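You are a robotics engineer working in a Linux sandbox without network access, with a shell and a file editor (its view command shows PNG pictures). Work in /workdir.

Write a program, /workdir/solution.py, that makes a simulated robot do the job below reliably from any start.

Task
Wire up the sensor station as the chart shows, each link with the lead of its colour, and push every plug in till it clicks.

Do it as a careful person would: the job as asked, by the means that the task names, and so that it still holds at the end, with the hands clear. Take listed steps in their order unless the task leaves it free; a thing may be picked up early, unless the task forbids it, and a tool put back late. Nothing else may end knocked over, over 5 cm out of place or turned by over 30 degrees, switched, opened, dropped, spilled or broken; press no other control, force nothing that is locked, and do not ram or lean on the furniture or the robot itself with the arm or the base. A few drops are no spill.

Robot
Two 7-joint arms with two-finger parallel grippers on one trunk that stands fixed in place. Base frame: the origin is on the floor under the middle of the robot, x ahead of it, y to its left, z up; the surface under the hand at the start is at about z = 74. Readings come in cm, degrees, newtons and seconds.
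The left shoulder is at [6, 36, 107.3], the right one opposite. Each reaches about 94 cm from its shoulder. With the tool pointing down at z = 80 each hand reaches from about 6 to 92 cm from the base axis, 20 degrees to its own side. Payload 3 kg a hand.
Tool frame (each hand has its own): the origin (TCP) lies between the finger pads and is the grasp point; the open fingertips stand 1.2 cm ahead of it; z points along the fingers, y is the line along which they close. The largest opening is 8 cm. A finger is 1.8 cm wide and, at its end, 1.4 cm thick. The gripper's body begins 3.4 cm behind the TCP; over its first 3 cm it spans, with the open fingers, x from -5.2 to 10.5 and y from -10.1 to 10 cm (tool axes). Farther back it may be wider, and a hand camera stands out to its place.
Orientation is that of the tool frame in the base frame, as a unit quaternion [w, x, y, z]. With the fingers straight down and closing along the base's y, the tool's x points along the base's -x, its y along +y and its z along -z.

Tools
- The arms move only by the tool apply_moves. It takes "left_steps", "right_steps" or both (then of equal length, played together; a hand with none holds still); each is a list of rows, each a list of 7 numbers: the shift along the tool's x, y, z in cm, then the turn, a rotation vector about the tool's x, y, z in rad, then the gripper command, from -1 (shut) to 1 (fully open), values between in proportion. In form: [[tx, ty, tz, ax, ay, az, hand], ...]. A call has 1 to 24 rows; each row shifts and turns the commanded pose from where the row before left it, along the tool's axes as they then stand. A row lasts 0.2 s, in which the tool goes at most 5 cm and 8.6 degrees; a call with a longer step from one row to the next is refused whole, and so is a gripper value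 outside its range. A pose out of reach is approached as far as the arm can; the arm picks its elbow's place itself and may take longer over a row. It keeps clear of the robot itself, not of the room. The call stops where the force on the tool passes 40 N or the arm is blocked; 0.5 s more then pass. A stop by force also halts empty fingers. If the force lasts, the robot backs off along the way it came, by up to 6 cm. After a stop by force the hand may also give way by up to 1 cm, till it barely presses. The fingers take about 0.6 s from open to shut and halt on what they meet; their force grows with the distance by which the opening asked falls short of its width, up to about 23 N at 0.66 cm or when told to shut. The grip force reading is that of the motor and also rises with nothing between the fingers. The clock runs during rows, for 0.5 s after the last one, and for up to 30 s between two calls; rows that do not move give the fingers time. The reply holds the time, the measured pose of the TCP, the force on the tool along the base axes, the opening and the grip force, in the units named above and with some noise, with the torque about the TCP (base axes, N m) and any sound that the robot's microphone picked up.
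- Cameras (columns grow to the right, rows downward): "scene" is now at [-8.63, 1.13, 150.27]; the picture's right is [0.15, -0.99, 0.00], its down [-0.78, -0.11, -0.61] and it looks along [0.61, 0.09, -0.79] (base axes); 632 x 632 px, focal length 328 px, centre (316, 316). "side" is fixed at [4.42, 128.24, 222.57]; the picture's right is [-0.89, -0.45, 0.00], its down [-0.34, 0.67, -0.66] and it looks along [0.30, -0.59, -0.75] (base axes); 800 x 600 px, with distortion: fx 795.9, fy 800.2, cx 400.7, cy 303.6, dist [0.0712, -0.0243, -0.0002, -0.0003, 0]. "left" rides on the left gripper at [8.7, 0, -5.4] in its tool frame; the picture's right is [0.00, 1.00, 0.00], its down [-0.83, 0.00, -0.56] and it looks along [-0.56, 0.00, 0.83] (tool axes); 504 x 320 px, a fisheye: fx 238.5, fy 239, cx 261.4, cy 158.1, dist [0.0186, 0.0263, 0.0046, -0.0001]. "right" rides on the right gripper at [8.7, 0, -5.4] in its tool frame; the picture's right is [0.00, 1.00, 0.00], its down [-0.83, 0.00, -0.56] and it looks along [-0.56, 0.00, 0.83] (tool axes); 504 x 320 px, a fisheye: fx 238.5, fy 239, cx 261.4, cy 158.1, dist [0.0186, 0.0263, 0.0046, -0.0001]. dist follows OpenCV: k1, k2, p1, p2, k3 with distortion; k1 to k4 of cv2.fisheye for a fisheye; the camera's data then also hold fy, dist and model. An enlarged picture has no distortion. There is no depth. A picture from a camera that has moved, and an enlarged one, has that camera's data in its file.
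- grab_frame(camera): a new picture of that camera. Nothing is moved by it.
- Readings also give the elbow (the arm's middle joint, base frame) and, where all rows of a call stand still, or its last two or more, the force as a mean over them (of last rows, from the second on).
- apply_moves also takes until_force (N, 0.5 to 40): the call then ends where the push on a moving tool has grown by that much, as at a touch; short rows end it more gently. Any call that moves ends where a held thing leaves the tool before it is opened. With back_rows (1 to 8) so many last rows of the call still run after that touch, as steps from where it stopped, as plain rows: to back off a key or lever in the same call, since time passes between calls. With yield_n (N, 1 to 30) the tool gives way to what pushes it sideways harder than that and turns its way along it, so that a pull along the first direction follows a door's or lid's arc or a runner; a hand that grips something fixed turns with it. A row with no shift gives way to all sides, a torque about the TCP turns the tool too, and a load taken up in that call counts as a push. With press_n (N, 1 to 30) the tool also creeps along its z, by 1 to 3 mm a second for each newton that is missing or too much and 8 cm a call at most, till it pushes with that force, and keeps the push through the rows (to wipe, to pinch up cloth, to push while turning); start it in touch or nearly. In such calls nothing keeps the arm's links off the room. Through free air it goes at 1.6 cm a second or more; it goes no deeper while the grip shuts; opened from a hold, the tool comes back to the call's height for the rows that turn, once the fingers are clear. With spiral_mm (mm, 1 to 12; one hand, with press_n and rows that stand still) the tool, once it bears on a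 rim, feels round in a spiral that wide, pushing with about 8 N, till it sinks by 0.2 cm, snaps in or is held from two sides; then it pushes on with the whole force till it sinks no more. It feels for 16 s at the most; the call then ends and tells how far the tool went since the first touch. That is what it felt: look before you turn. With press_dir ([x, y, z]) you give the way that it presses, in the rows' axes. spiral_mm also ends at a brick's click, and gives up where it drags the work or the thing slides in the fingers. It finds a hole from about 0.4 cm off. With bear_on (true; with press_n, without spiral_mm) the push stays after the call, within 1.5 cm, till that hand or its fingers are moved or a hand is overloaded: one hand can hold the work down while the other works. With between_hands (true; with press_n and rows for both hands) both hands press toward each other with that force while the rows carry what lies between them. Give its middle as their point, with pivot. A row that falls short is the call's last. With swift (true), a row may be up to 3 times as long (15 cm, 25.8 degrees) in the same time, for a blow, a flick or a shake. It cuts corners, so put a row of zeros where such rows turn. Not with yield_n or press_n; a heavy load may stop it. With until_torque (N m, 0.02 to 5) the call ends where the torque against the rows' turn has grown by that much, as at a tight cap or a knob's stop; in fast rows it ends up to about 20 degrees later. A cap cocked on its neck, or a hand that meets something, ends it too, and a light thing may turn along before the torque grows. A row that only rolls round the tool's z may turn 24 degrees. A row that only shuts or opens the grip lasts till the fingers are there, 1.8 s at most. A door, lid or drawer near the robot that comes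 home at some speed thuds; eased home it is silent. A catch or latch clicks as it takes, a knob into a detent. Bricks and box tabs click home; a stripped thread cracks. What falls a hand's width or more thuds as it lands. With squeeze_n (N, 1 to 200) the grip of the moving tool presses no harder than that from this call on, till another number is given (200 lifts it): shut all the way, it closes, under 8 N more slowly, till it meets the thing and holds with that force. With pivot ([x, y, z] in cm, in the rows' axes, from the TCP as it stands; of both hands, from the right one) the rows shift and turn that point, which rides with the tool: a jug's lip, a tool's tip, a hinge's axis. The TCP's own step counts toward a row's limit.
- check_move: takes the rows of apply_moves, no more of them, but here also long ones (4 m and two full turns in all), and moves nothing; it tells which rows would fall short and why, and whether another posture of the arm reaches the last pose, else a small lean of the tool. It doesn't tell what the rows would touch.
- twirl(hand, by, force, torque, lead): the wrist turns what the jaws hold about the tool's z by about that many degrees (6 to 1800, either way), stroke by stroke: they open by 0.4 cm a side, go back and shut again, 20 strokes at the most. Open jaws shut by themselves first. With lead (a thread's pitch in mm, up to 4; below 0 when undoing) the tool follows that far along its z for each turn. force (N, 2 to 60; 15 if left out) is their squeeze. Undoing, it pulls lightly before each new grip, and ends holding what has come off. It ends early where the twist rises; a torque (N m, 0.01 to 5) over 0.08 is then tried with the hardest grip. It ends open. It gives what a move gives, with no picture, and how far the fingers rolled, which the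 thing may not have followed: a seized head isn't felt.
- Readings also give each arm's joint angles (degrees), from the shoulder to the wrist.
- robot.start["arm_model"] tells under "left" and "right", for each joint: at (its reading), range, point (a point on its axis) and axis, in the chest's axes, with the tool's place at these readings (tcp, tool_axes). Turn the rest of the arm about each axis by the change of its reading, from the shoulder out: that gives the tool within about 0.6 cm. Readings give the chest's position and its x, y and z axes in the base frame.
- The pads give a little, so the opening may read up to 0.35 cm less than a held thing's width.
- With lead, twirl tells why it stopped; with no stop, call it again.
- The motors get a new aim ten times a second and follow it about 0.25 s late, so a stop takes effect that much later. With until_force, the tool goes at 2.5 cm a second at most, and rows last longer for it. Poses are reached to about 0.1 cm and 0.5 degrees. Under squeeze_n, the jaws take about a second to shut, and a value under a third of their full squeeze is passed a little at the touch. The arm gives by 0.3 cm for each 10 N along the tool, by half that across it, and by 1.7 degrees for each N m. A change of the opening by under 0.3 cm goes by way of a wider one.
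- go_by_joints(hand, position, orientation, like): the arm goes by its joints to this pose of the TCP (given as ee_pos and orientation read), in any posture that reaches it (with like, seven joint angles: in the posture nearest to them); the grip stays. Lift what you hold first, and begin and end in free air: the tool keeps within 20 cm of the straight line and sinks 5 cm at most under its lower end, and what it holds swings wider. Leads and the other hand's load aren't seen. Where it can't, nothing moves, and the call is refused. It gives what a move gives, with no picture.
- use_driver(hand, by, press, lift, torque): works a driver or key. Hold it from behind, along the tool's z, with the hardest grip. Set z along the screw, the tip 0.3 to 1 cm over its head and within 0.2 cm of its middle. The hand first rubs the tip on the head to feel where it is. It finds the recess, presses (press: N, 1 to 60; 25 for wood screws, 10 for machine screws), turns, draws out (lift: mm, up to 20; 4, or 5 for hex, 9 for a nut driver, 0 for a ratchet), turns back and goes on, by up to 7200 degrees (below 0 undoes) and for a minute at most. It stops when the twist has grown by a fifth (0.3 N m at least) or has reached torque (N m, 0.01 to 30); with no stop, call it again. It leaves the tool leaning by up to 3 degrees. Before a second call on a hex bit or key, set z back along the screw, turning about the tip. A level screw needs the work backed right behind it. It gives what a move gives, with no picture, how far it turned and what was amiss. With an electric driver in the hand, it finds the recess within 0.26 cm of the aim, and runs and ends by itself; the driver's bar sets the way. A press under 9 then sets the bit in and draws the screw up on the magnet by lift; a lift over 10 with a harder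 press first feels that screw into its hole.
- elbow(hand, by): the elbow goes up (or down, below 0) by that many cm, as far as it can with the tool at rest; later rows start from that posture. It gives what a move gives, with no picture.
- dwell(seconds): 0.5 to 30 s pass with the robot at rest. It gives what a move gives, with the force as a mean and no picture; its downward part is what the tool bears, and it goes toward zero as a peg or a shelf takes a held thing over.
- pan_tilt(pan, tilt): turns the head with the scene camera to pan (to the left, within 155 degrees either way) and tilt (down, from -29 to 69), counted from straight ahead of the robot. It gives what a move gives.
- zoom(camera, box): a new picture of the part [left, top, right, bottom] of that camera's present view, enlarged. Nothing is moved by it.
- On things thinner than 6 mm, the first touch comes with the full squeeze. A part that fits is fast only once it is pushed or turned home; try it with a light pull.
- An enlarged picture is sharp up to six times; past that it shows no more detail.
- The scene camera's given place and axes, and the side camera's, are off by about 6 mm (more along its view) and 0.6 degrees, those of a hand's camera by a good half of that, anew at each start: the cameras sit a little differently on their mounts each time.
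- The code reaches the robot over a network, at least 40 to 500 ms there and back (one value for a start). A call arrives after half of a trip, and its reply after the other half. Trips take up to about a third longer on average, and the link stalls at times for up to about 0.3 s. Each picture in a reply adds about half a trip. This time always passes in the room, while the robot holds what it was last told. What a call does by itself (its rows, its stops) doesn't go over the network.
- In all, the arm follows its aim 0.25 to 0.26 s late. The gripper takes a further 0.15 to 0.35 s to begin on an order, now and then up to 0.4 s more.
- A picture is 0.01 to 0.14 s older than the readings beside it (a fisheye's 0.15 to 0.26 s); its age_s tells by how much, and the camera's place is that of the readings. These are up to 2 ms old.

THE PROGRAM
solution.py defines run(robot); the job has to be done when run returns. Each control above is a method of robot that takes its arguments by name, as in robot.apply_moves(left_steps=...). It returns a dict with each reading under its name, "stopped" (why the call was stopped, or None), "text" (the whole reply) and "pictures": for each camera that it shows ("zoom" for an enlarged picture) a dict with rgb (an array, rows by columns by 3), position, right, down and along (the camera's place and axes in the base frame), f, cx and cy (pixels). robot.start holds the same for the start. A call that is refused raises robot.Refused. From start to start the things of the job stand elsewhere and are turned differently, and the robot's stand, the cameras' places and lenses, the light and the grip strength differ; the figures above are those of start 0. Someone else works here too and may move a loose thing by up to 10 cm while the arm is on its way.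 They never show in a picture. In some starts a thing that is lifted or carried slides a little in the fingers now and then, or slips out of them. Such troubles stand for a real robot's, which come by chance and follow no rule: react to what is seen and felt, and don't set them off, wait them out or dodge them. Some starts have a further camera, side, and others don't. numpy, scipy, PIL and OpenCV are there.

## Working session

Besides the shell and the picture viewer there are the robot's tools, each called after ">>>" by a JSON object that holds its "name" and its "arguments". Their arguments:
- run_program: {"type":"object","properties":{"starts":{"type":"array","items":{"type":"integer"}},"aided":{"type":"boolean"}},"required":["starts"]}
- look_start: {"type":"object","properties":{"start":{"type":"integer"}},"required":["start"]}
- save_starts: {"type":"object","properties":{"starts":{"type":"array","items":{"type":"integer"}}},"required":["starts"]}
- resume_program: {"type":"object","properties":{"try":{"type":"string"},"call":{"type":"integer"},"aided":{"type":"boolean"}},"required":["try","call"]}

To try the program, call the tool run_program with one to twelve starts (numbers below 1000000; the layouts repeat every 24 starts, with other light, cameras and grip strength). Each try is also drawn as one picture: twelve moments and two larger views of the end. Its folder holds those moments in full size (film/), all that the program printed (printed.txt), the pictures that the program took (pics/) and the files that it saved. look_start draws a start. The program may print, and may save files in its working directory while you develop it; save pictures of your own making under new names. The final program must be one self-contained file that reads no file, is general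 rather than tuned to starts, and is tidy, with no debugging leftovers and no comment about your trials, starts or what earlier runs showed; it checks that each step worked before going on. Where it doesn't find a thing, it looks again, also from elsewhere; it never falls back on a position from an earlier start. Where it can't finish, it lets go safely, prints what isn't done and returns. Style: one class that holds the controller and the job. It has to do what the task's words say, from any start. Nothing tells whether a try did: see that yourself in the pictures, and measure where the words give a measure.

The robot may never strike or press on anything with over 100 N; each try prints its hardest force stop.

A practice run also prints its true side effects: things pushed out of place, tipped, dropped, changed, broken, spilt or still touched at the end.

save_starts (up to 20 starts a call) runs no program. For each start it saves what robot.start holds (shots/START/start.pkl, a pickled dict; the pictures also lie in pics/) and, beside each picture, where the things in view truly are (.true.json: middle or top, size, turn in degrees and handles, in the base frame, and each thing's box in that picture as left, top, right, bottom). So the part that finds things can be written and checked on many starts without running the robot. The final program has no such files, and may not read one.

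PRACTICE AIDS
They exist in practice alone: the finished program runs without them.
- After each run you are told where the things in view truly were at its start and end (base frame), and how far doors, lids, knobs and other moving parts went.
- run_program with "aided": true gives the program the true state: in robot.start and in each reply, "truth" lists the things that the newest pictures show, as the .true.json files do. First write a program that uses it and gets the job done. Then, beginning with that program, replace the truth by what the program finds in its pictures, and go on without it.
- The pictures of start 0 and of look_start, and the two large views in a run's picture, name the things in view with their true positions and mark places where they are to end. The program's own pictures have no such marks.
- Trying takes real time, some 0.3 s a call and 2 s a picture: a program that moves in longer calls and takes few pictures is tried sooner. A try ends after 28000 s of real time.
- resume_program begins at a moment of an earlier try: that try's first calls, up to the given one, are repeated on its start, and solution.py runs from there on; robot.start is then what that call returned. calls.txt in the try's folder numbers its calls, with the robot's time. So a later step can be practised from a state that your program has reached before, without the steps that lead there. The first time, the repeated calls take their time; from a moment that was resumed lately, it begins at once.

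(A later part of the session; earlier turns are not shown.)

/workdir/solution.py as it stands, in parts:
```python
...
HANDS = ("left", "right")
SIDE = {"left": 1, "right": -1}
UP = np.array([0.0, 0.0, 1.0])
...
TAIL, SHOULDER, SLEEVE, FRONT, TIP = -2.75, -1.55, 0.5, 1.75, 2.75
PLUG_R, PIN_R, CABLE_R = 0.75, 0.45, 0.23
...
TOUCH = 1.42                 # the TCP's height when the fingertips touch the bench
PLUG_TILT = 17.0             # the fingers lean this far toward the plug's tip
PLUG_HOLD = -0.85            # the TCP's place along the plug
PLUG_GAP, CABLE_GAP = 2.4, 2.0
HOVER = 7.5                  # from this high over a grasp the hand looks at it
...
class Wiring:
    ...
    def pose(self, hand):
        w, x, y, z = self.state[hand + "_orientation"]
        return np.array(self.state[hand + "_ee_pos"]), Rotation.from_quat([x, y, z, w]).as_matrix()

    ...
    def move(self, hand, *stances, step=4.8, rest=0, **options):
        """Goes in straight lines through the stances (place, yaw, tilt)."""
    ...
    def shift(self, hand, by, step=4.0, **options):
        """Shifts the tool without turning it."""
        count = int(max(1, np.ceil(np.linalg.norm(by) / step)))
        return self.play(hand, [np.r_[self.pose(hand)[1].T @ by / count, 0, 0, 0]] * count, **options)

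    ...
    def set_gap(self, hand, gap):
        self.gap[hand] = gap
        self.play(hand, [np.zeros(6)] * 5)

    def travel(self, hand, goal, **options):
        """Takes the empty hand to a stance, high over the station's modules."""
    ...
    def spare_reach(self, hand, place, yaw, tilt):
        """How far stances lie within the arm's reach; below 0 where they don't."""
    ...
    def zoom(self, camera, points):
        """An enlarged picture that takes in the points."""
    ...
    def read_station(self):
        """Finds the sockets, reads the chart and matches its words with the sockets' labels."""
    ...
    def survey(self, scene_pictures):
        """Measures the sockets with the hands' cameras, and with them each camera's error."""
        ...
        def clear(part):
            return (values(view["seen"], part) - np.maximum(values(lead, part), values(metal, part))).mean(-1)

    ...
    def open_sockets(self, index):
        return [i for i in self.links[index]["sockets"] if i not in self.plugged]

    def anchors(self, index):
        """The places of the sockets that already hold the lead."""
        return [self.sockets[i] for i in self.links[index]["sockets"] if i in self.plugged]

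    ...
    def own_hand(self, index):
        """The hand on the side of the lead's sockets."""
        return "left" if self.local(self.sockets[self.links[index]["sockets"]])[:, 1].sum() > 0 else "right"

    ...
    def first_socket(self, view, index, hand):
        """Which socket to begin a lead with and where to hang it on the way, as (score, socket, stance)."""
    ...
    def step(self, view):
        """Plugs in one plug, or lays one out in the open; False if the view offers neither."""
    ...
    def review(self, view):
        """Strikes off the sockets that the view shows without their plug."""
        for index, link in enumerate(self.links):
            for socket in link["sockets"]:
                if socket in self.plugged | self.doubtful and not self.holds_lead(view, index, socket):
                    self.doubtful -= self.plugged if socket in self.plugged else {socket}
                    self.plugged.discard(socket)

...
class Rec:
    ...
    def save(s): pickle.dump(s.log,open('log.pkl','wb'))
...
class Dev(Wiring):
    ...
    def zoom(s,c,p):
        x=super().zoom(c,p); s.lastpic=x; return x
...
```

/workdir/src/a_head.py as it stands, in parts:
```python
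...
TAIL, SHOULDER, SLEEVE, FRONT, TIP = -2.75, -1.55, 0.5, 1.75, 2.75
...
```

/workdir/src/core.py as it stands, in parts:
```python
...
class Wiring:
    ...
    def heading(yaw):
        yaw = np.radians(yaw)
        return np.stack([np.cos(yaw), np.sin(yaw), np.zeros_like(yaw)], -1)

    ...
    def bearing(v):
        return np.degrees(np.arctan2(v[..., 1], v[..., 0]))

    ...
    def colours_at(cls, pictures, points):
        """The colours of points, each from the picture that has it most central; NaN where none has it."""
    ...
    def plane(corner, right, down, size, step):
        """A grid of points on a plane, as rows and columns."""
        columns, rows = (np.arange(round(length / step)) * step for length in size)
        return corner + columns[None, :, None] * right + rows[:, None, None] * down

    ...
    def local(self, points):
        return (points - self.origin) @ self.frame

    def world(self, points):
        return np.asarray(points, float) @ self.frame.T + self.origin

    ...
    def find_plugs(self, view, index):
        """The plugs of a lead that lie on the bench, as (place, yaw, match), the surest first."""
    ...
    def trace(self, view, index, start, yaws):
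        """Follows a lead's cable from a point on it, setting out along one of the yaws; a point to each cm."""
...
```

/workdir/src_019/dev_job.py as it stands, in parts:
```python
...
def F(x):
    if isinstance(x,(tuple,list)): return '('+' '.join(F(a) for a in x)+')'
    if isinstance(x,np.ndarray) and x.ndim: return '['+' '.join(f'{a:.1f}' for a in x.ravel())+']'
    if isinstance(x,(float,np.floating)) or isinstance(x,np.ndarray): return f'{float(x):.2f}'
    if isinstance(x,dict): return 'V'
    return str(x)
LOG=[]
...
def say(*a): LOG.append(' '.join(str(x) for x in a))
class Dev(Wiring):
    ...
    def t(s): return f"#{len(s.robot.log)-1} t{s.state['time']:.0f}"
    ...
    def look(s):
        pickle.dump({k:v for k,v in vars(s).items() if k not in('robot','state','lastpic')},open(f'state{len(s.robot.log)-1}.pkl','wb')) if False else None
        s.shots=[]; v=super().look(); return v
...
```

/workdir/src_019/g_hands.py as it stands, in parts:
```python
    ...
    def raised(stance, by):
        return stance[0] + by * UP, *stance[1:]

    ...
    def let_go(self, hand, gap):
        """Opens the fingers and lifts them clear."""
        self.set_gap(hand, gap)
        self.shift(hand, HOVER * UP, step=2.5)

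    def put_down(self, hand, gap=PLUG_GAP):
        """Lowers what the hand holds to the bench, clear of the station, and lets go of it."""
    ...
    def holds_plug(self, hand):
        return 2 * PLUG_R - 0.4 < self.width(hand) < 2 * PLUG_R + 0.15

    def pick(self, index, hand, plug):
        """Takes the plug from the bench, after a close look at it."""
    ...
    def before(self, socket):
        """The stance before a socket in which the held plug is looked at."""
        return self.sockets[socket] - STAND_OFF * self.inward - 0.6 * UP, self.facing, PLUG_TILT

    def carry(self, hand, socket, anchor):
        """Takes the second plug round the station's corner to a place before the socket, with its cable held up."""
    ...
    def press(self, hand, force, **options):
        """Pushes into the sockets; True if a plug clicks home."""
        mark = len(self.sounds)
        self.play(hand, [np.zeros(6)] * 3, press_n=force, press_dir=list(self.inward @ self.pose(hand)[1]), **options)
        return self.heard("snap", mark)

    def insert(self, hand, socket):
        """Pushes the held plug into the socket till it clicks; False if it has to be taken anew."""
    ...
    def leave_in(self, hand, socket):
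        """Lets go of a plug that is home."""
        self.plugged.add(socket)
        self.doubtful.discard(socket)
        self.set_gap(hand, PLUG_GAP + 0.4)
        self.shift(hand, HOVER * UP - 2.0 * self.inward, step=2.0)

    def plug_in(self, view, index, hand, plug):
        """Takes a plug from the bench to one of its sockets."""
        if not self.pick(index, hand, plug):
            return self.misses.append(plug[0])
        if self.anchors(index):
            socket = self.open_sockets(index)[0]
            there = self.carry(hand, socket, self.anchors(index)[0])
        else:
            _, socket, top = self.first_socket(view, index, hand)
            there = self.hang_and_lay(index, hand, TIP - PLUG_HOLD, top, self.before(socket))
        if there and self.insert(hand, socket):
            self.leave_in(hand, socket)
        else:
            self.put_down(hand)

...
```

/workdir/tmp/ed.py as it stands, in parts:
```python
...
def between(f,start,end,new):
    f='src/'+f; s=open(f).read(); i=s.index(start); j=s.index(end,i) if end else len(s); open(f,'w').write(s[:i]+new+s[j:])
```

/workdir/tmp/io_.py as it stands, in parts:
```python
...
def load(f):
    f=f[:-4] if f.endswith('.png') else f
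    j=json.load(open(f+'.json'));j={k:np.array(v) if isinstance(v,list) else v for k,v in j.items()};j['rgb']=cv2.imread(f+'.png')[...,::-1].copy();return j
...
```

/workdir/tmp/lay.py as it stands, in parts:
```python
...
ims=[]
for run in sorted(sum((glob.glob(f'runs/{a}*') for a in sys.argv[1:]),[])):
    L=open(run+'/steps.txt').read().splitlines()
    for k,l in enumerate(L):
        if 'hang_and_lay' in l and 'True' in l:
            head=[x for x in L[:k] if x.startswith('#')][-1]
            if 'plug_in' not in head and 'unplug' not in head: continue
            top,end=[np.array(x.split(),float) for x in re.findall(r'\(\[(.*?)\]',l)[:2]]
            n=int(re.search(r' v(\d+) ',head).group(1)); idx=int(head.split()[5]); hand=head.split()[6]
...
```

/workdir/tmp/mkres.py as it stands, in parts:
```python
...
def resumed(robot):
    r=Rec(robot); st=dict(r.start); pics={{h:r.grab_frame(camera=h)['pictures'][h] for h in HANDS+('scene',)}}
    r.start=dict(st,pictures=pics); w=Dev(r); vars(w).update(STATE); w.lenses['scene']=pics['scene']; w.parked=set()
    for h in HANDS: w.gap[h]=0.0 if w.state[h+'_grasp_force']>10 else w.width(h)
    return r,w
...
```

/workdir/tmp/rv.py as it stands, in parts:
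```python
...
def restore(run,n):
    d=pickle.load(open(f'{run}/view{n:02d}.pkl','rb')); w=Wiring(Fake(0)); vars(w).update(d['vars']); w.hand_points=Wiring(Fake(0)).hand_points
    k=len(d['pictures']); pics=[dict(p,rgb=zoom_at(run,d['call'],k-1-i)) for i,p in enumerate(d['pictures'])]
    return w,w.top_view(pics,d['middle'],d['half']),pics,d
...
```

View /workdir/tmp/a.png

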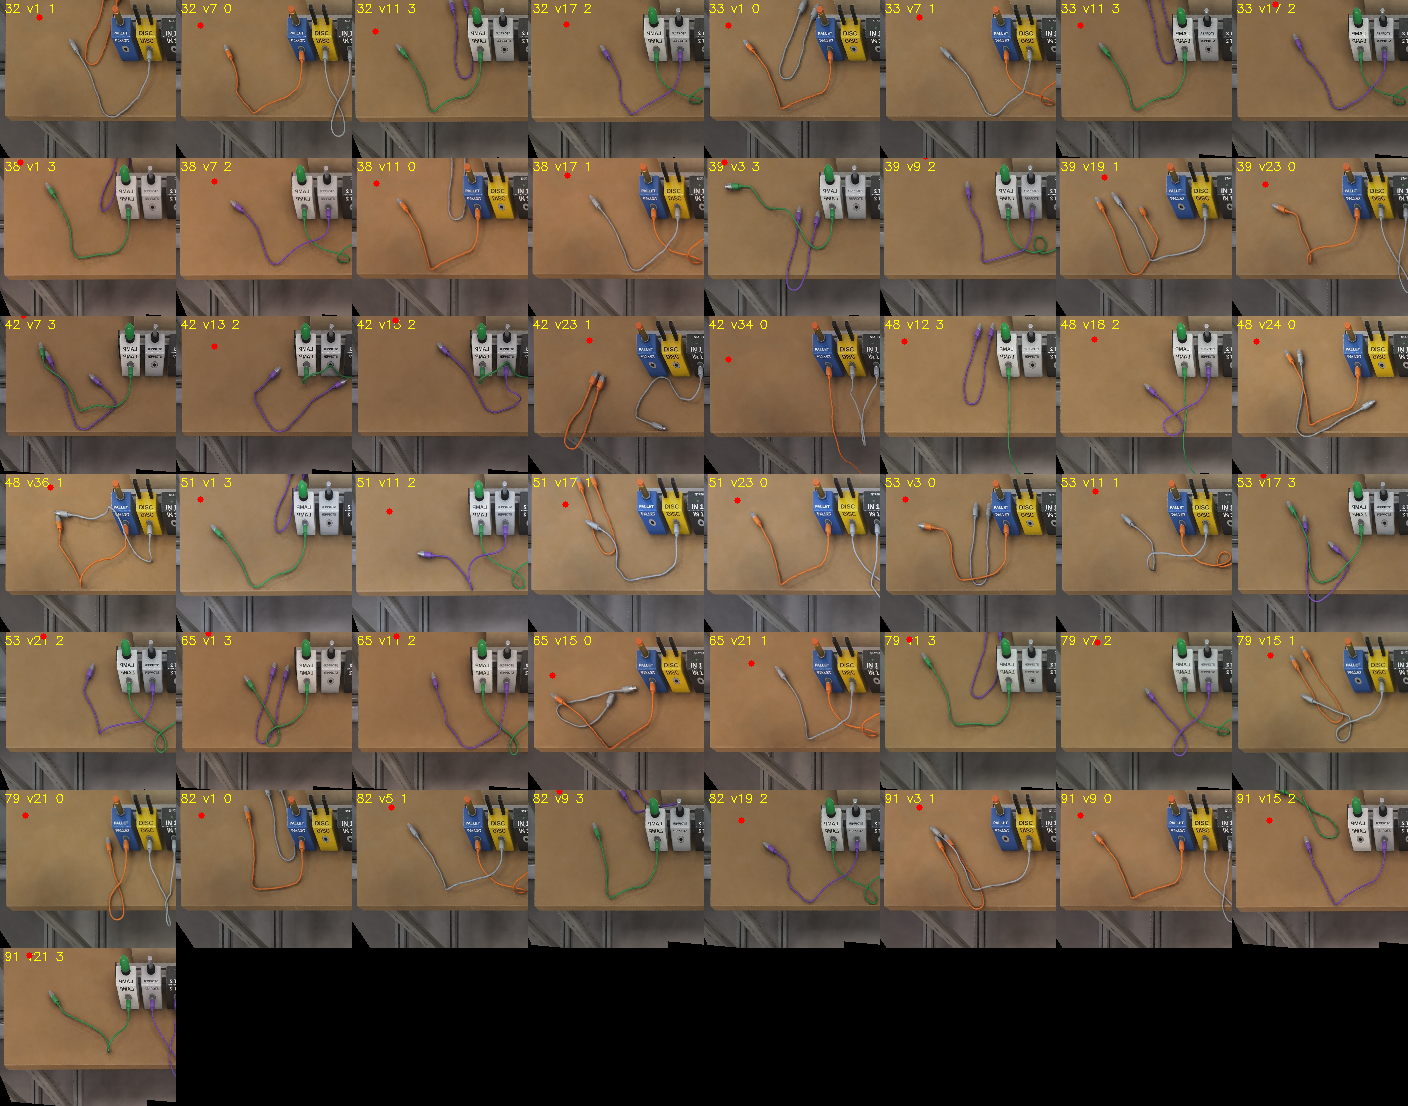

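```bash
cd /workdir && cat > tmp/lay2.py <<'EOF'
import sys,re; sys.path[:0]=['src','tmp']
from rv import *
rows=[]
for run in sorted(sum((glob.glob(f'runs/{a}*') for a in sys.argv[1:]),[])):
    L=open(run+'/steps.txt').read().splitlines()
    for k,l in enumerate(L):
        if 'hang_and_lay' in l and 'True' in l:
            head=[x for x in L[:k] if x.startswith('#')][-1]
            if 'plug_in' not in head: continue
            top,end=[np.array(x.split(),float) for x in re.findall(r'\(\[(.*?)\]',l)[:2]]
            n=int(re.search(r' v(\d+) ',head).group(1)); idx=int(head.split()[5]); hand=head.split()[6]
            nxt=[x for x in L[k:] if x.startswith('#')]
            if not nxt: continue
            m0=re.search(r'\[(.*?)\] (-?[\d.]+)',head); p0=np.array(m0.group(1).split(),float); yaw0=float(m0.group(2))
            w0,v0,pics0,_=restore(run,n); tr=w0.trace(v0,idx,p0+TAIL*w0.heading(yaw0),yaw0+180)
            b=np.unwrap(np.radians(np.r_[yaw0+180,w0.bearing(np.diff(tr,axis=0))])); turn=np.degrees(b[-1]-b[0])
            m=int(re.search(r' v(\d+) ',nxt[0]).group(1)); w,v,pics,d=restore(run,m); P=w.find_plugs(v,idx)
            sg=np.sign(w.local(top)[1]-w.local(end)[1])
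            e=(w.local(P[0][0])-w.local(top))[:2]*[1,sg] if P else None
            g=w.plane(w.world([24,66*sg,74.2]),-sg*w.across,-w.inward,(58,52),0.33)
            im=np.hstack([np.nan_to_num(w.colours_at(p,g)).astype(np.uint8)[...,::-1] for p in (pics0,pics)]).copy()
            cv2.putText(im,f'{run[-2:]} v{n} {sg*turn:.0f}',(4,12),0,.4,(0,255,255),1)
            cv2.circle(im,(int((66-sg*w.local(p0)[1])/.33),int((24-w.local(p0)[0])/.33)),6,(0,0,255),1)
            rows.append((sg*turn,f'{run[-2:]} v{n} len {len(tr)} turn {sg*turn:.0f} yaw0 {sg*yaw0:.0f} sv {sg*w.local(end)[1]:.0f} off {e.round() if P else None} {sg*P[0][1] if P else 0:.0f}',im))
rows.sort(key=lambda r:r[0])
for r in rows: print(r[1])
ims=[r[2] for r in rows]
while len(ims)%5: ims.append(ims[0]*0)
cv2.imwrite('tmp/a.png',np.vstack([np.hstack(ims[i:i+5]) for i in range(0,len(ims),5)]))
EOF
python3 tmp/lay2.py 019
```

```text
65 v11 len 50 turn -224 yaw0 63 sv 15 off [-15. -13.] 15
53 v17 len 51 turn -208 yaw0 36 sv 23 off [-12.  -9.] 32
33 v17 len 27 turn -72 yaw0 51 sv 15 off [-13.  -8.] 26
33 v7 len 18 turn -52 yaw0 53 sv 16 off [-13.  -9.] 47
53 v3 len 21 turn -24 yaw0 12 sv 23 off [-9. -8.] 80
42 v23 len 19 turn -24 yaw0 44 sv 8 off [-29. -23.] -110
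39 v9 len 21 turn -20 yaw0 12 sv 15 off [-12. -14.] 7
42 v34 len 19 turn -16 yaw0 44 sv 23 off None 0
53 v11 len 20 turn -16 yaw0 31 sv 15 off [-10. -11.] 48
48 v24 len 15 turn -4 yaw0 -6 sv 23 off [ -6. -11.] 31
32 v1 len 14 turn -0 yaw0 -12 sv 16 off [-10. -12.] 32
53 v21 len 20 turn 4 yaw0 3 sv 15 off [-12. -15.] -21
51 v11 len 22 turn 8 yaw0 20 sv 16 off [-15. -12.] 82
65 v15 len 18 turn 8 yaw0 -7 sv 23 off [-8. -3.] 52
82 v1 len 20 turn 12 yaw0 -8 sv 23 off [ -0. -16.] 13
39 v3 len 7 turn 12 yaw0 -4 sv 23 off [-8. -3.] 92
91 v15 len 49 turn 140 yaw0 8 sv 16 off [ -9. -13.] 17
91 v21 len 29 turn 148 yaw0 18 sv 23 off [-15.  -8.] 34
79 v7 len 51 turn 160 yaw0 36 sv 15 off [-18. -18.] 37
42 v7 len 49 turn 160 yaw0 85 sv 23 off [-13.  -6.] 10
79 v1 len 50 turn 168 yaw0 32 sv 23 off [-8. -6.] 35
51 v1 len 50 turn 168 yaw0 29 sv 23 off [-11.  -6.] 44
38 v7 len 50 turn 168 yaw0 30 sv 16 off [-9. -8.] 52
38 v1 len 50 turn 172 yaw0 32 sv 23 off [-10. -10.] 33
82 v9 len 49 turn 176 yaw0 31 sv 23 off [-14. -12.] 20
82 v19 len 49 turn 176 yaw0 9 sv 15 off [-9. -9.] 54
48 v12 len 48 turn 176 yaw0 26 sv 23 off None 0
91 v9 len 50 turn 176 yaw0 14 sv 23 off [-8. -6.] 43
38 v17 len 49 turn 180 yaw0 88 sv 15 off [-10.  -9.] 39
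65 v21 len 53 turn 180 yaw0 -78 sv 15 off [ -4. -10.] 36
51 v17 len 53 turn 180 yaw0 11 sv 16 off [ -7. -10.] 62
32 v11 len 50 turn 180 yaw0 33 sv 23 off [-7. -9.] 40
82 v5 len 28 turn 180 yaw0 17 sv 15 off [-8. -7.] 37
79 v21 len 50 turn 184 yaw0 27 sv 23 off [-11. -28.] 8
42 v15 len 50 turn 184 yaw0 -44 sv 15 off [-10. -16.] 48
38 v11 len 50 turn 184 yaw0 2 sv 23 off [-8. -9.] 38
32 v7 len 53 turn 188 yaw0 17 sv 23 off [-10.  -9.] 24
91 v3 len 51 turn 188 yaw0 70 sv 16 off [-9. -6.] 46
39 v23 len 50 turn 188 yaw0 22 sv 23 off [-8. -5.] 67
42 v13 len 49 turn 192 yaw0 30 sv 15 off [ -9. -20.] -44
79 v15 len 52 turn 196 yaw0 27 sv 15 off [-15. -13.] 65
51 v23 len 51 turn 196 yaw0 17 sv 23 off [-7. -7.] 32
65 v1 len 49 turn 196 yaw0 -29 sv 23 off [-17. -14.] 35
33 v11 len 50 turn 200 yaw0 -17 sv 23 off [-9. -8.] 39
48 v18 len 51 turn 200 yaw0 9 sv 16 off [-17. -19.] 47
39 v19 len 53 turn 204 yaw0 -19 sv 16 off [-8. -4.] 36
33 v1 len 50 turn 208 yaw0 -12 sv 23 off [-8. -7.] 42
32 v17 len 51 turn 216 yaw0 -7 sv 16 off [-10. -13.] 33
48 v36 len 52 turn 228 yaw0 -12 sv 15 off [-9. -4.] 83
```

View /workdir/tmp/a.png

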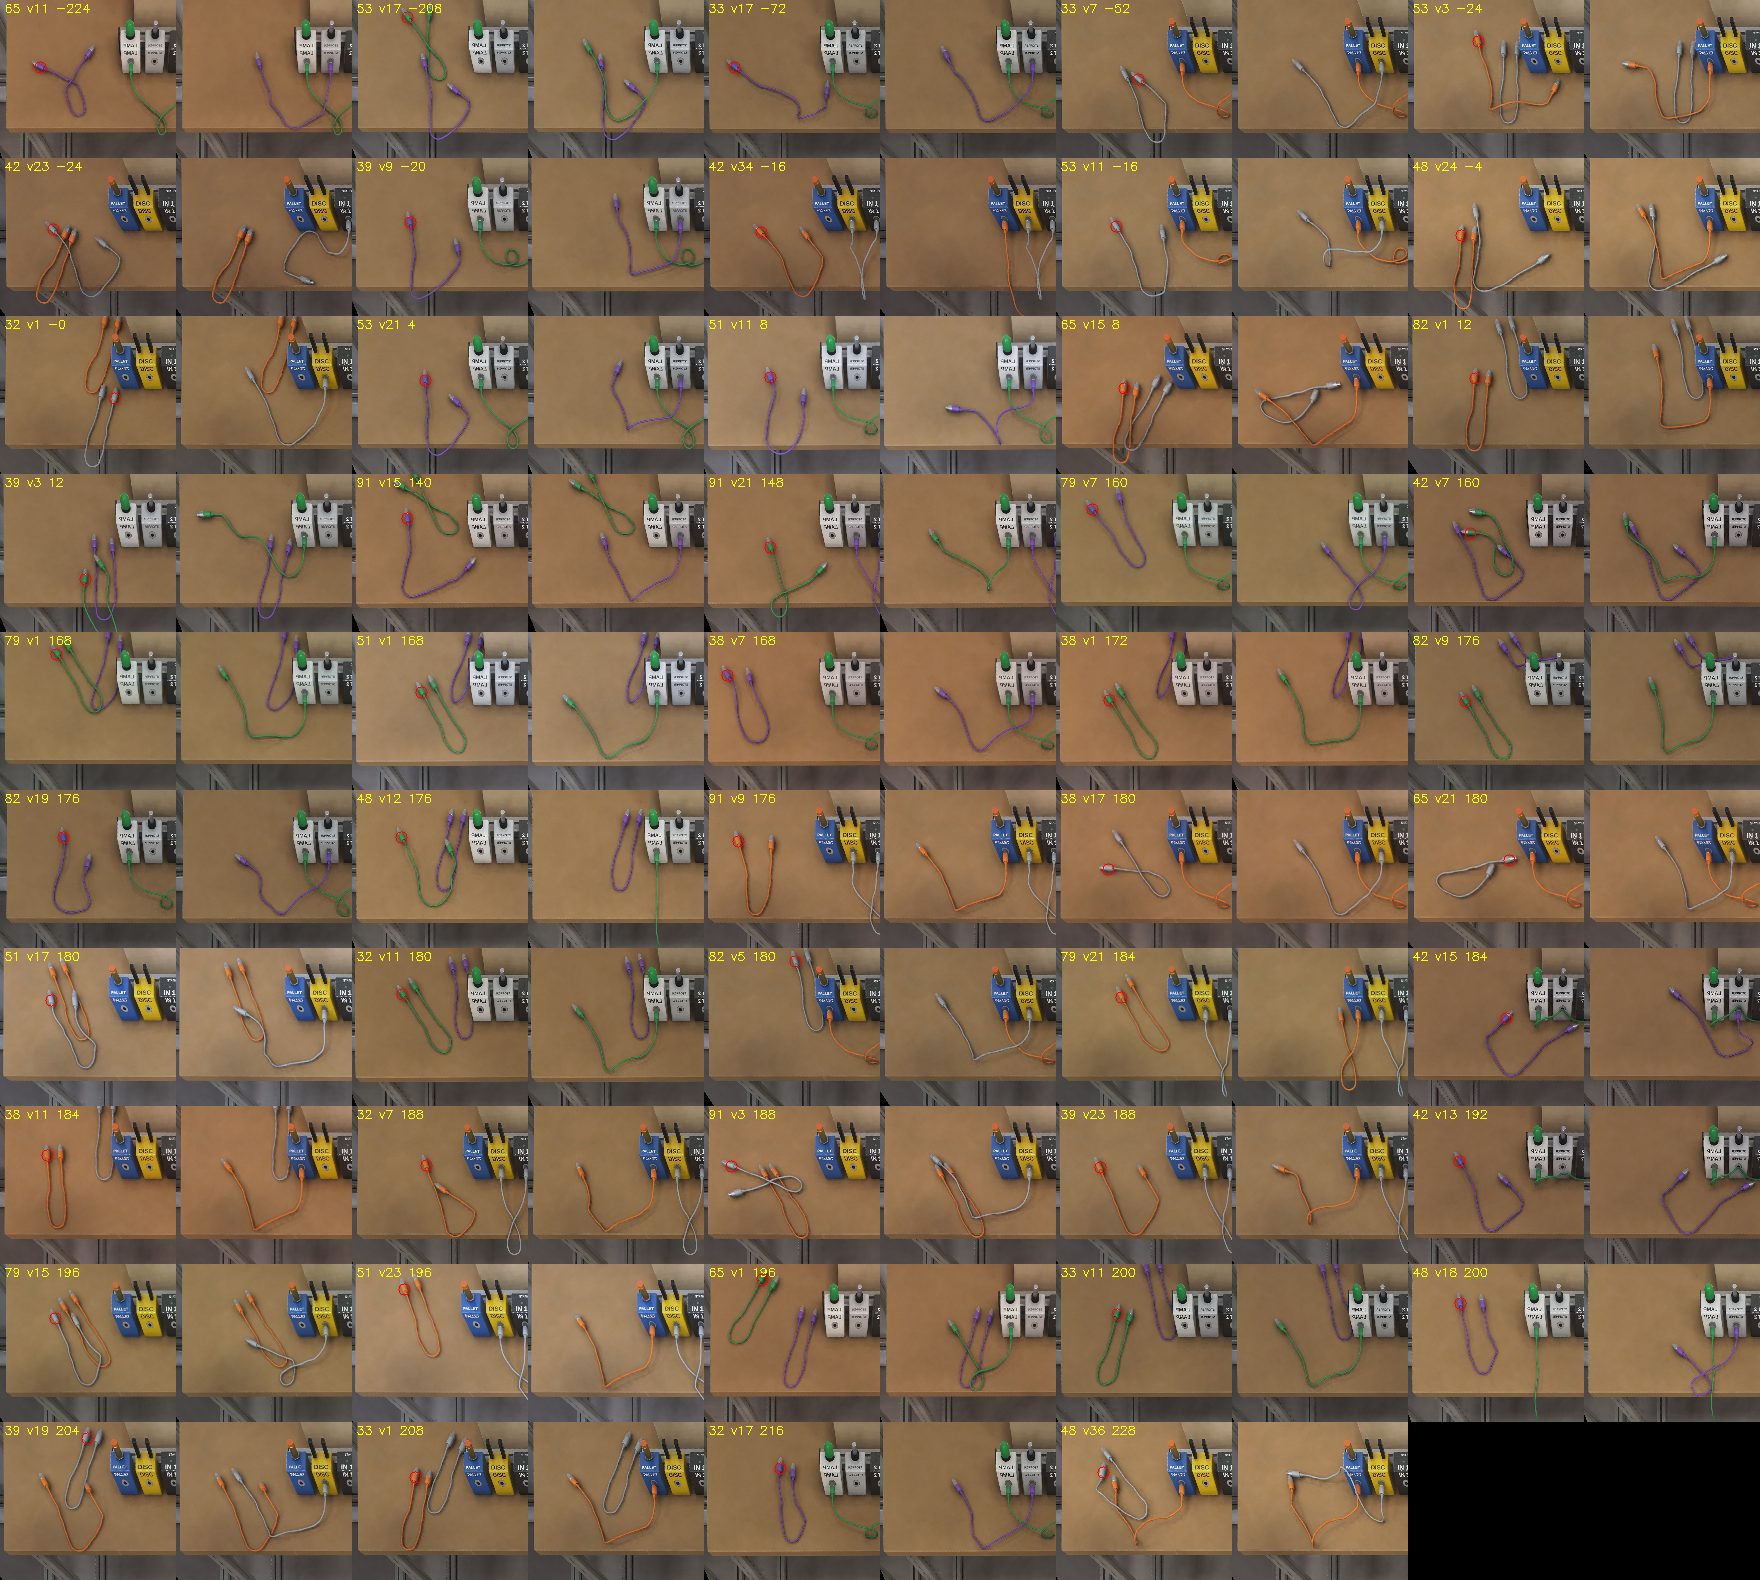

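```bash
cd /workdir && cat tmp/mkres.py tmp/io_.py tmp/tile.py; ls runs/019_start48 | head -20; ls runs/019_start48/pics | head -5; ls runs/019_start48/pics | grep -c side; ls runs/019_start79/pics | grep -c side;  ls runs/019_start42/pics | grep -c side; sed -n '122,147p' runs/019_start48/calls.txt | cut -c1-150
```

```text
"""mkres.py run view jobfile: builds a solution.py for resume_program with the state of that view"""
import sys,pickle,base64,glob,subprocess
run=glob.glob(f'runs/{sys.argv[1]}*')[0]
d=pickle.load(open(f'{run}/view{int(sys.argv[2]):02d}.pkl','rb'))['vars']
d={k:v for k,v in d.items() if k not in('state','hand_points','shots','nview','nheld','sounds')}
for l in d['links']: l.pop('words',None)
subprocess.run(['./build.sh','dev_job.py'])
s=open('solution.py').read()
s+=f'''
import base64
STATE=pickle.loads(base64.b64decode({base64.b64encode(pickle.dumps(d))!r}))
def resumed(robot):
    r=Rec(robot); st=dict(r.start); pics={{h:r.grab_frame(camera=h)['pictures'][h] for h in HANDS+('scene',)}}
    r.start=dict(st,pictures=pics); w=Dev(r); vars(w).update(STATE); w.lenses['scene']=pics['scene']; w.parked=set()
    for h in HANDS: w.gap[h]=0.0 if w.state[h+'_grasp_force']>10 else w.width(h)
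    return r,w
'''+open(sys.argv[3]).read()
open('solution.py','w').write(s)
import json,glob,pickle,numpy as np,cv2
np.set_printoptions(precision=2,suppress=True,linewidth=170)
def load(f):
    f=f[:-4] if f.endswith('.png') else f
    j=json.load(open(f+'.json'));j={k:np.array(v) if isinstance(v,list) else v for k,v in j.items()};j['rgb']=cv2.imread(f+'.png')[...,::-1].copy();return j
def zooms(run): return sorted(glob.glob(f'{run}/pics/*zoom.png'))
def truth(s):
    T={}
    for f in glob.glob(f'shots/{s%24}/pics/*.true.json'):
        for t in json.load(open(f))['things']: T[(t['name'],tuple(t['centre']))]=t
    return list(T.values())
class Fake:
    def __init__(s,n=0): s.start=pickle.load(open(f'shots/{n%24}/start.pkl','rb'))
_logs={}
def zoom_at(run,call,back=0):
    if run not in _logs: _logs[run]=([i for i,x in enumerate(pickle.load(open(run+'/log.pkl','rb'))) if x[0]=='zoom'],sorted(zooms(run),key=lambda f:int(f.split('/')[-1].split('_')[0])))
    calls,files=_logs[run]; k=max(i for i,c in enumerate(calls) if c<=call)
    return cv2.imread(files[k-back+len(files)-len(calls)])[...,::-1].copy()
def F(x):
    if isinstance(x,(tuple,list)): return '('+' '.join(F(a) for a in x)+')'
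    if isinstance(x,dict): return 'V'
    if isinstance(x,np.ndarray) and x.ndim: return '['+' '.join(f'{a:.1f}' for a in x.ravel())+']'
    if isinstance(x,(float,np.floating,np.ndarray)): return f'{float(x):.2f}'
    return str(x)
import sys,cv2,numpy as np
out=sys.argv[1]; cols=int(sys.argv[2]); sc=float(sys.argv[3]); fs=sys.argv[4:]
ims=[cv2.resize(cv2.imread(f),None,fx=sc,fy=sc,interpolation=cv2.INTER_AREA if sc<1 else cv2.INTER_CUBIC) for f in fs]
H=max(i.shape[0] for i in ims);W=max(i.shape[1] for i in ims)
rows=(len(ims)+cols-1)//cols
m=np.zeros((rows*H,cols*W,3),np.uint8)
for k,(i,f) in enumerate(zip(ims,fs)):
    r,c=divmod(k,cols); m[r*H:r*H+i.shape[0],c*W:c*W+i.shape[1]]=i
    cv2.putText(m,f.split('/')[-1][:-4],(c*W+3,r*H+14),0,0.45,(0,255,255),1)
cv2.imwrite(out,m)
calls.txt
film
film.png
held01.pkl
held02.pkl
held03.pkl
held04.pkl
held05.pkl
held06.pkl
log.pkl
pics
printed.txt
solution.py
steps.txt
view01.pkl
view02.pkl
view03.pkl
view04.pkl
view05.pkl
view06.pkl
000_left.json
000_left.png
000_right.json
000_right.png
000_scene.json
2
2
2
122 303.0 s zoom
123 312.6 s apply_moves
124 312.7 s zoom
125 313.8 s apply_moves
126 315.2 s apply_moves
127 317.2 s apply_moves
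128 318.0 s apply_moves
129 320.0 s apply_moves
130 339.0 s apply_moves
131 342.8 s apply_moves
132 346.2 s apply_moves
133 351.6 s apply_moves
134 355.4 s apply_moves
135 355.4 s zoom
136 357.2 s apply_moves
137 358.0 s apply_moves
138 358.8 s apply_moves
139 359.6 s apply_moves
140 364.0 s apply_moves
141 366.0 s apply_moves
142 367.4 s apply_moves
143 371.1 s apply_moves
144 371.1 s zoom
145 371.3 s zoom
146 371.4 s zoom
147 380.4 s apply_moves
```

```bash
cd /workdir && grep -A3 "^#122" runs/019_start48/steps.txt | cut -c1-200; cat > tmp/job_film.py <<'EOF'
def run(robot):
    r,w=resumed(robot); hand='right'; w.gap[hand]=0.0
    log=pickle.loads(base64.b64decode(ROWS))
    def shot(): w.zoom('scene',w.world([[u,v,z] for u in(-24,14) for v in(-20,-66) for z in(74,112)]))
    shot()
    for rows in log:
        for k in range(0,len(rows),3):
            r.apply_moves(right_steps=rows[k:k+3]); shot()
EOF
python3 tmp/mkres.py 019_start48 12 tmp/job_film.py && python3 - <<'EOF'
import pickle,base64
log=pickle.load(open('/workdir/runs/019_start48/log.pkl','rb'))
rows=[log[i][1]['right_steps'] for i in (131,132,133)]
print([len(r) for r in rows],[ (i,log[i][0],log[i][2].get('right_ee_pos')) for i in range(128,136)])
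open('/workdir/solution.py','a').write(f'\nROWS={base64.b64encode(pickle.dumps(rows))!r}\n')
EOF
```

```text
#122 t303 v12 plug_in V 3 right ([77.3 -39.5 74.7] -25.73 1.00)
   #129 t320 grasp ([76.5 -39.0 75.4] -26.43 17.00) -> True at ([76.5 -39.0 75.5] -26.28 16.75) w 1.38
   #134 t355 hang_and_lay right 3.60 ([80.7 -47.8 128.5] 0.10 45.00) ([61.5 -13.0 77.4] 0.10 17.00) -> True at ([61.2 -13.1 77.6] 0.47 16.91) w 1.38
   held 1 [ 3.6   0.   -0.64] (1.50) true (array([ 0.88, -0.05, -0.81]), 94, -91.0)
[4, 14, 24] [(128, 'apply_moves', [76.47, -39.01, 75.53]), (129, 'apply_moves', [76.47, -39.0, 75.52]), (130, 'apply_moves', [71.44, -36.52, 120.59]), (131, 'apply_moves', [71.54, -36.46, 128.74]), (132, 'apply_moves', [80.69, -47.78, 128.42]), (133, 'apply_moves', [65.89, -21.44, 102.48]), (134, 'apply_moves', [61.22, -13.06, 77.61]), (135, 'zoom', None)]
```

```bash
cd /workdir && python3 tmp/mkres.py 019_start48 12 tmp/job_film.py && python3 - <<'EOF'
import pickle,base64
log=pickle.load(open('/workdir/runs/019_start48/log.pkl','rb'))
rows=[log[i][1]['right_steps'] for i in (132,133,134)]
open('/workdir/solution.py','a').write(f'\nROWS={base64.b64encode(pickle.dumps(rows))!r}\n')
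EOF
```

```text
(no output)
```

>>> {"name": "resume_program", "arguments": {"try": "019_start48", "call": 131, "aided": true}}

```text
start 48: the program ran to its end; ended at 365 s after 42 calls; force stops 0; side effects: none; picture: runs/020_start48/film.png
truly, at the start (base frame, cm): orange lead middle [53.9, 57.6, 74.2]; orange plug middle [67.6, 58.2, 74.7], turned 84.0 degrees; orange plug middle [67.1, 54.0, 74.7], turned 84.0 degrees; grey lead middle [69.8, 42.9, 74.3]; grey plug middle [81.8, 49.5, 74.7], turned 110.0 degrees; grey plug middle [83.3, 45.3, 74.7], turned 109.0 degrees; purple lead middle [70.2, -26.0, 74.3]; purple plug middle [82.1, -19.1, 74.7], turned 113.0 degrees; purple plug middle [83.7, -23.1, 74.7], turned 110.0 degrees; green lead middle [61.5, -34.7, 74.3]; green plug middle [74.8, -32.6, 74.7], turned 94.0 degrees; green plug middle [75.0, -34.2, 74.7], turned 97.0 degrees; wiring chart middle [94.4, 10.0, 95.3], turned -90.0 degrees
truly, at the end (base frame, cm): orange lead middle [53.9, 57.6, 74.2]; orange plug middle [67.6, 58.2, 74.7], turned 84.0 degrees; orange plug middle [67.1, 54.0, 74.8], turned 85.0 degrees; grey lead middle [58.7, 48.1, 74.6]; grey plug middle [60.7, 30.5, 74.8], turned -151.0 degrees; grey plug middle [76.0, 54.8, 74.8], turned -74.0 degrees; purple lead middle [70.4, -26.0, 74.3]; purple plug middle [82.4, -19.0, 74.7], turned 113.0 degrees; purple plug middle [83.6, -23.2, 74.8], turned 109.0 degrees; green lead middle [67.0, -33.8, 74.8]; green plug middle [81.6, -34.5, 74.8], turned -80.0 degrees; green plug middle [73.9, -41.7, 74.8], turned -145.0 degrees; wiring chart middle [94.4, 10.0, 95.3], turned -90.0 degrees
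```

```bash
cd /workdir && cat > tmp/e1.py <<'EOF'
import sys; sys.path.insert(0,'tmp')
from ed import *
between('g_hands.py','    def plug_in(self',None,'''    def deliver(self, view, index, hand):
        """Takes the held plug to one of its sockets and pushes it in."""
        if self.anchors(index):
            socket = self.open_sockets(index)[0]
            there = self.carry(hand, socket, self.anchors(index)[0])
        else:
            _, socket, top = self.first_socket(view, index, hand)
            there = self.hang_and_lay(index, hand, TIP - PLUG_HOLD, top, self.before(socket))
        if there and self.insert(hand, socket):
            self.leave_in(hand, socket)
        else:
            self.put_down(hand)

    def plug_in(self, view, index, hand, plug):
        """Takes a plug from the bench to one of its sockets."""
        if self.pick(index, hand, plug):
            self.deliver(view, index, hand)
        else:
            self.misses.append(plug[0])

    def take_hold(self, hand, socket):
        """Shuts the fingers on a plug that stands in its socket; False if there is none."""
        place = self.sockets[socket] + (PLUG_HOLD - FRONT - 0.15) * self.inward + (TOUCH + 0.08 - PLUG_R) * UP
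        stance = (place, self.facing, PLUG_TILT)
        self.gap[hand] = PLUG_GAP + 0.4
        self.travel(hand, self.raised(stance, HOVER))
        self.move(hand, stance, step=0.5, until_force=4.0)
        self.set_gap(hand, 0.0)
        if self.holds_plug(hand):
            return True
        self.plugged.discard(socket)
        self.doubtful.discard(socket)
        self.let_go(hand, PLUG_GAP + 0.4)
        return False

    def push_home(self, socket):
        """Makes sure that a plug is all the way in."""
        hand = max(HANDS, key=lambda hand: self.spare_reach(hand, *self.before(socket)))
        if self.take_hold(hand, socket):
            if self.press(hand, 18.0):
                self.doubtful -= self.plugged
            self.leave_in(hand, socket)

    def begin_anew(self, view, index):
        """Draws a lead's one plug out again, to lay its other end in a better place."""
        hand, (socket,) = self.own_hand(index), self.plugged.intersection(self.links[index]["sockets"])
        self.relaid.append(index)
        if self.take_hold(hand, socket):
            self.shift(hand, -1.5 * self.inward, step=0.25)
            self.move(hand, self.before(socket), step=1.0)
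            self.plugged.discard(socket)
            self.doubtful.clear()
            if self.holds_plug(hand):
                self.deliver(view, index, hand)
            else:
                self.doubtful.add(socket)
                self.put_down(hand)
''')
EOF
python3 tmp/e1.py
cat > tmp/job_exp1.py <<'EOF'

def free_plug(s,hand,colour,far=True):
    pl=s.pose(hand)[0]; sg=SIDE[hand]
    s.zoom('scene',s.world([[u,v*sg,z] for u in(-24,24) for v in(18,70) for z in(70,100)]))
    T=s.robot.last.get('truth'); T=T['things'] if isinstance(T,dict) else T
    T=[x for x in T if x['name']==colour+' plug' and np.linalg.norm(np.array(x['centre'])-pl)>4]
    if not T: return 'none'
    c=s.local(np.array(T[0]['centre'])); return f"({c[0]:.0f},{sg*c[1]:.0f},{c[2]-74:.0f} t{T[0]['tilt']})"
def colour_of(s,index):
    return {(0,3):'green',(1,2):'purple',(5,6):'grey',(4,7):'orange'}[tuple(sorted(s.links[index]['sockets']))]
class Exp(Dev):
    film=None
    def play(s,hand,steps,**o):
        if s.film is None or 'until_force' in o: return super().play(hand,steps,**o)
        col=s.film; out=[]
        if s.phase==0:
            say('   at lift end',free_plug(s,hand,col))
            r=super().play(hand,steps[:-6],**o)
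            for k in range(8):
                out.append(f"{s.state['time']:.1f}"+free_plug(s,hand,col)); time_=s.robot.last['time']; out[-1]=f'{time_:.1f}'+out[-1][out[-1].index('(') if '(' in out[-1] else -4:]
                if k>=3: s.robot.dwell(seconds=0.5)
            say('   top',F(s.local(s.pose(hand)[0])*[1,SIDE[hand],1]),*out); s.phase=1; return r
        for k in range(0,len(steps),4):
            r=super().play(hand,steps[k:k+4],**o); p=s.local(s.pose(hand)[0])
            out.append(f'[{p[0]:.0f},{SIDE[hand]*p[1]:.0f},{p[2]-74:.0f}]'+free_plug(s,hand,col))
        say('   lay',*out); return r
    def hang_and_lay(s,index,hand,near,top,end):
        if near<4: s.film=colour_of(s,index); s.phase=0
        try: return super().hang_and_lay(index,hand,near,top,end)
        finally: s.film=None
def run(robot):
    r=Rec(robot); w=Exp(r)
    try:
        w.survey(w.read_station()); n=0
        while n<4 and w.state['time']<520:
            view=w.look(); w.review(view)
            begun=[i for i in range(4) if len(w.anchors(i))==1]
            if begun and w.relaid.count(begun[0])<w.relaid.count(-1)+2:
                say(w.t(),f'v{w.nview} unplug V',begun[0],w.own_hand(begun[0])); w.begin_anew(view,begun[0]); n+=1
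            else: w.step(view)
        w.look()
    except Exception as e:
        import traceback; print(traceback.format_exc()[-700:])
    finally:
        r.save(); open('steps.txt','w').write('\n'.join(LOG)+'\n')
EOF
./build.sh dev_job.py && cat tmp/job_exp1.py >> solution.py && python3 -m py_compile solution.py
```

```text
(no output)
```

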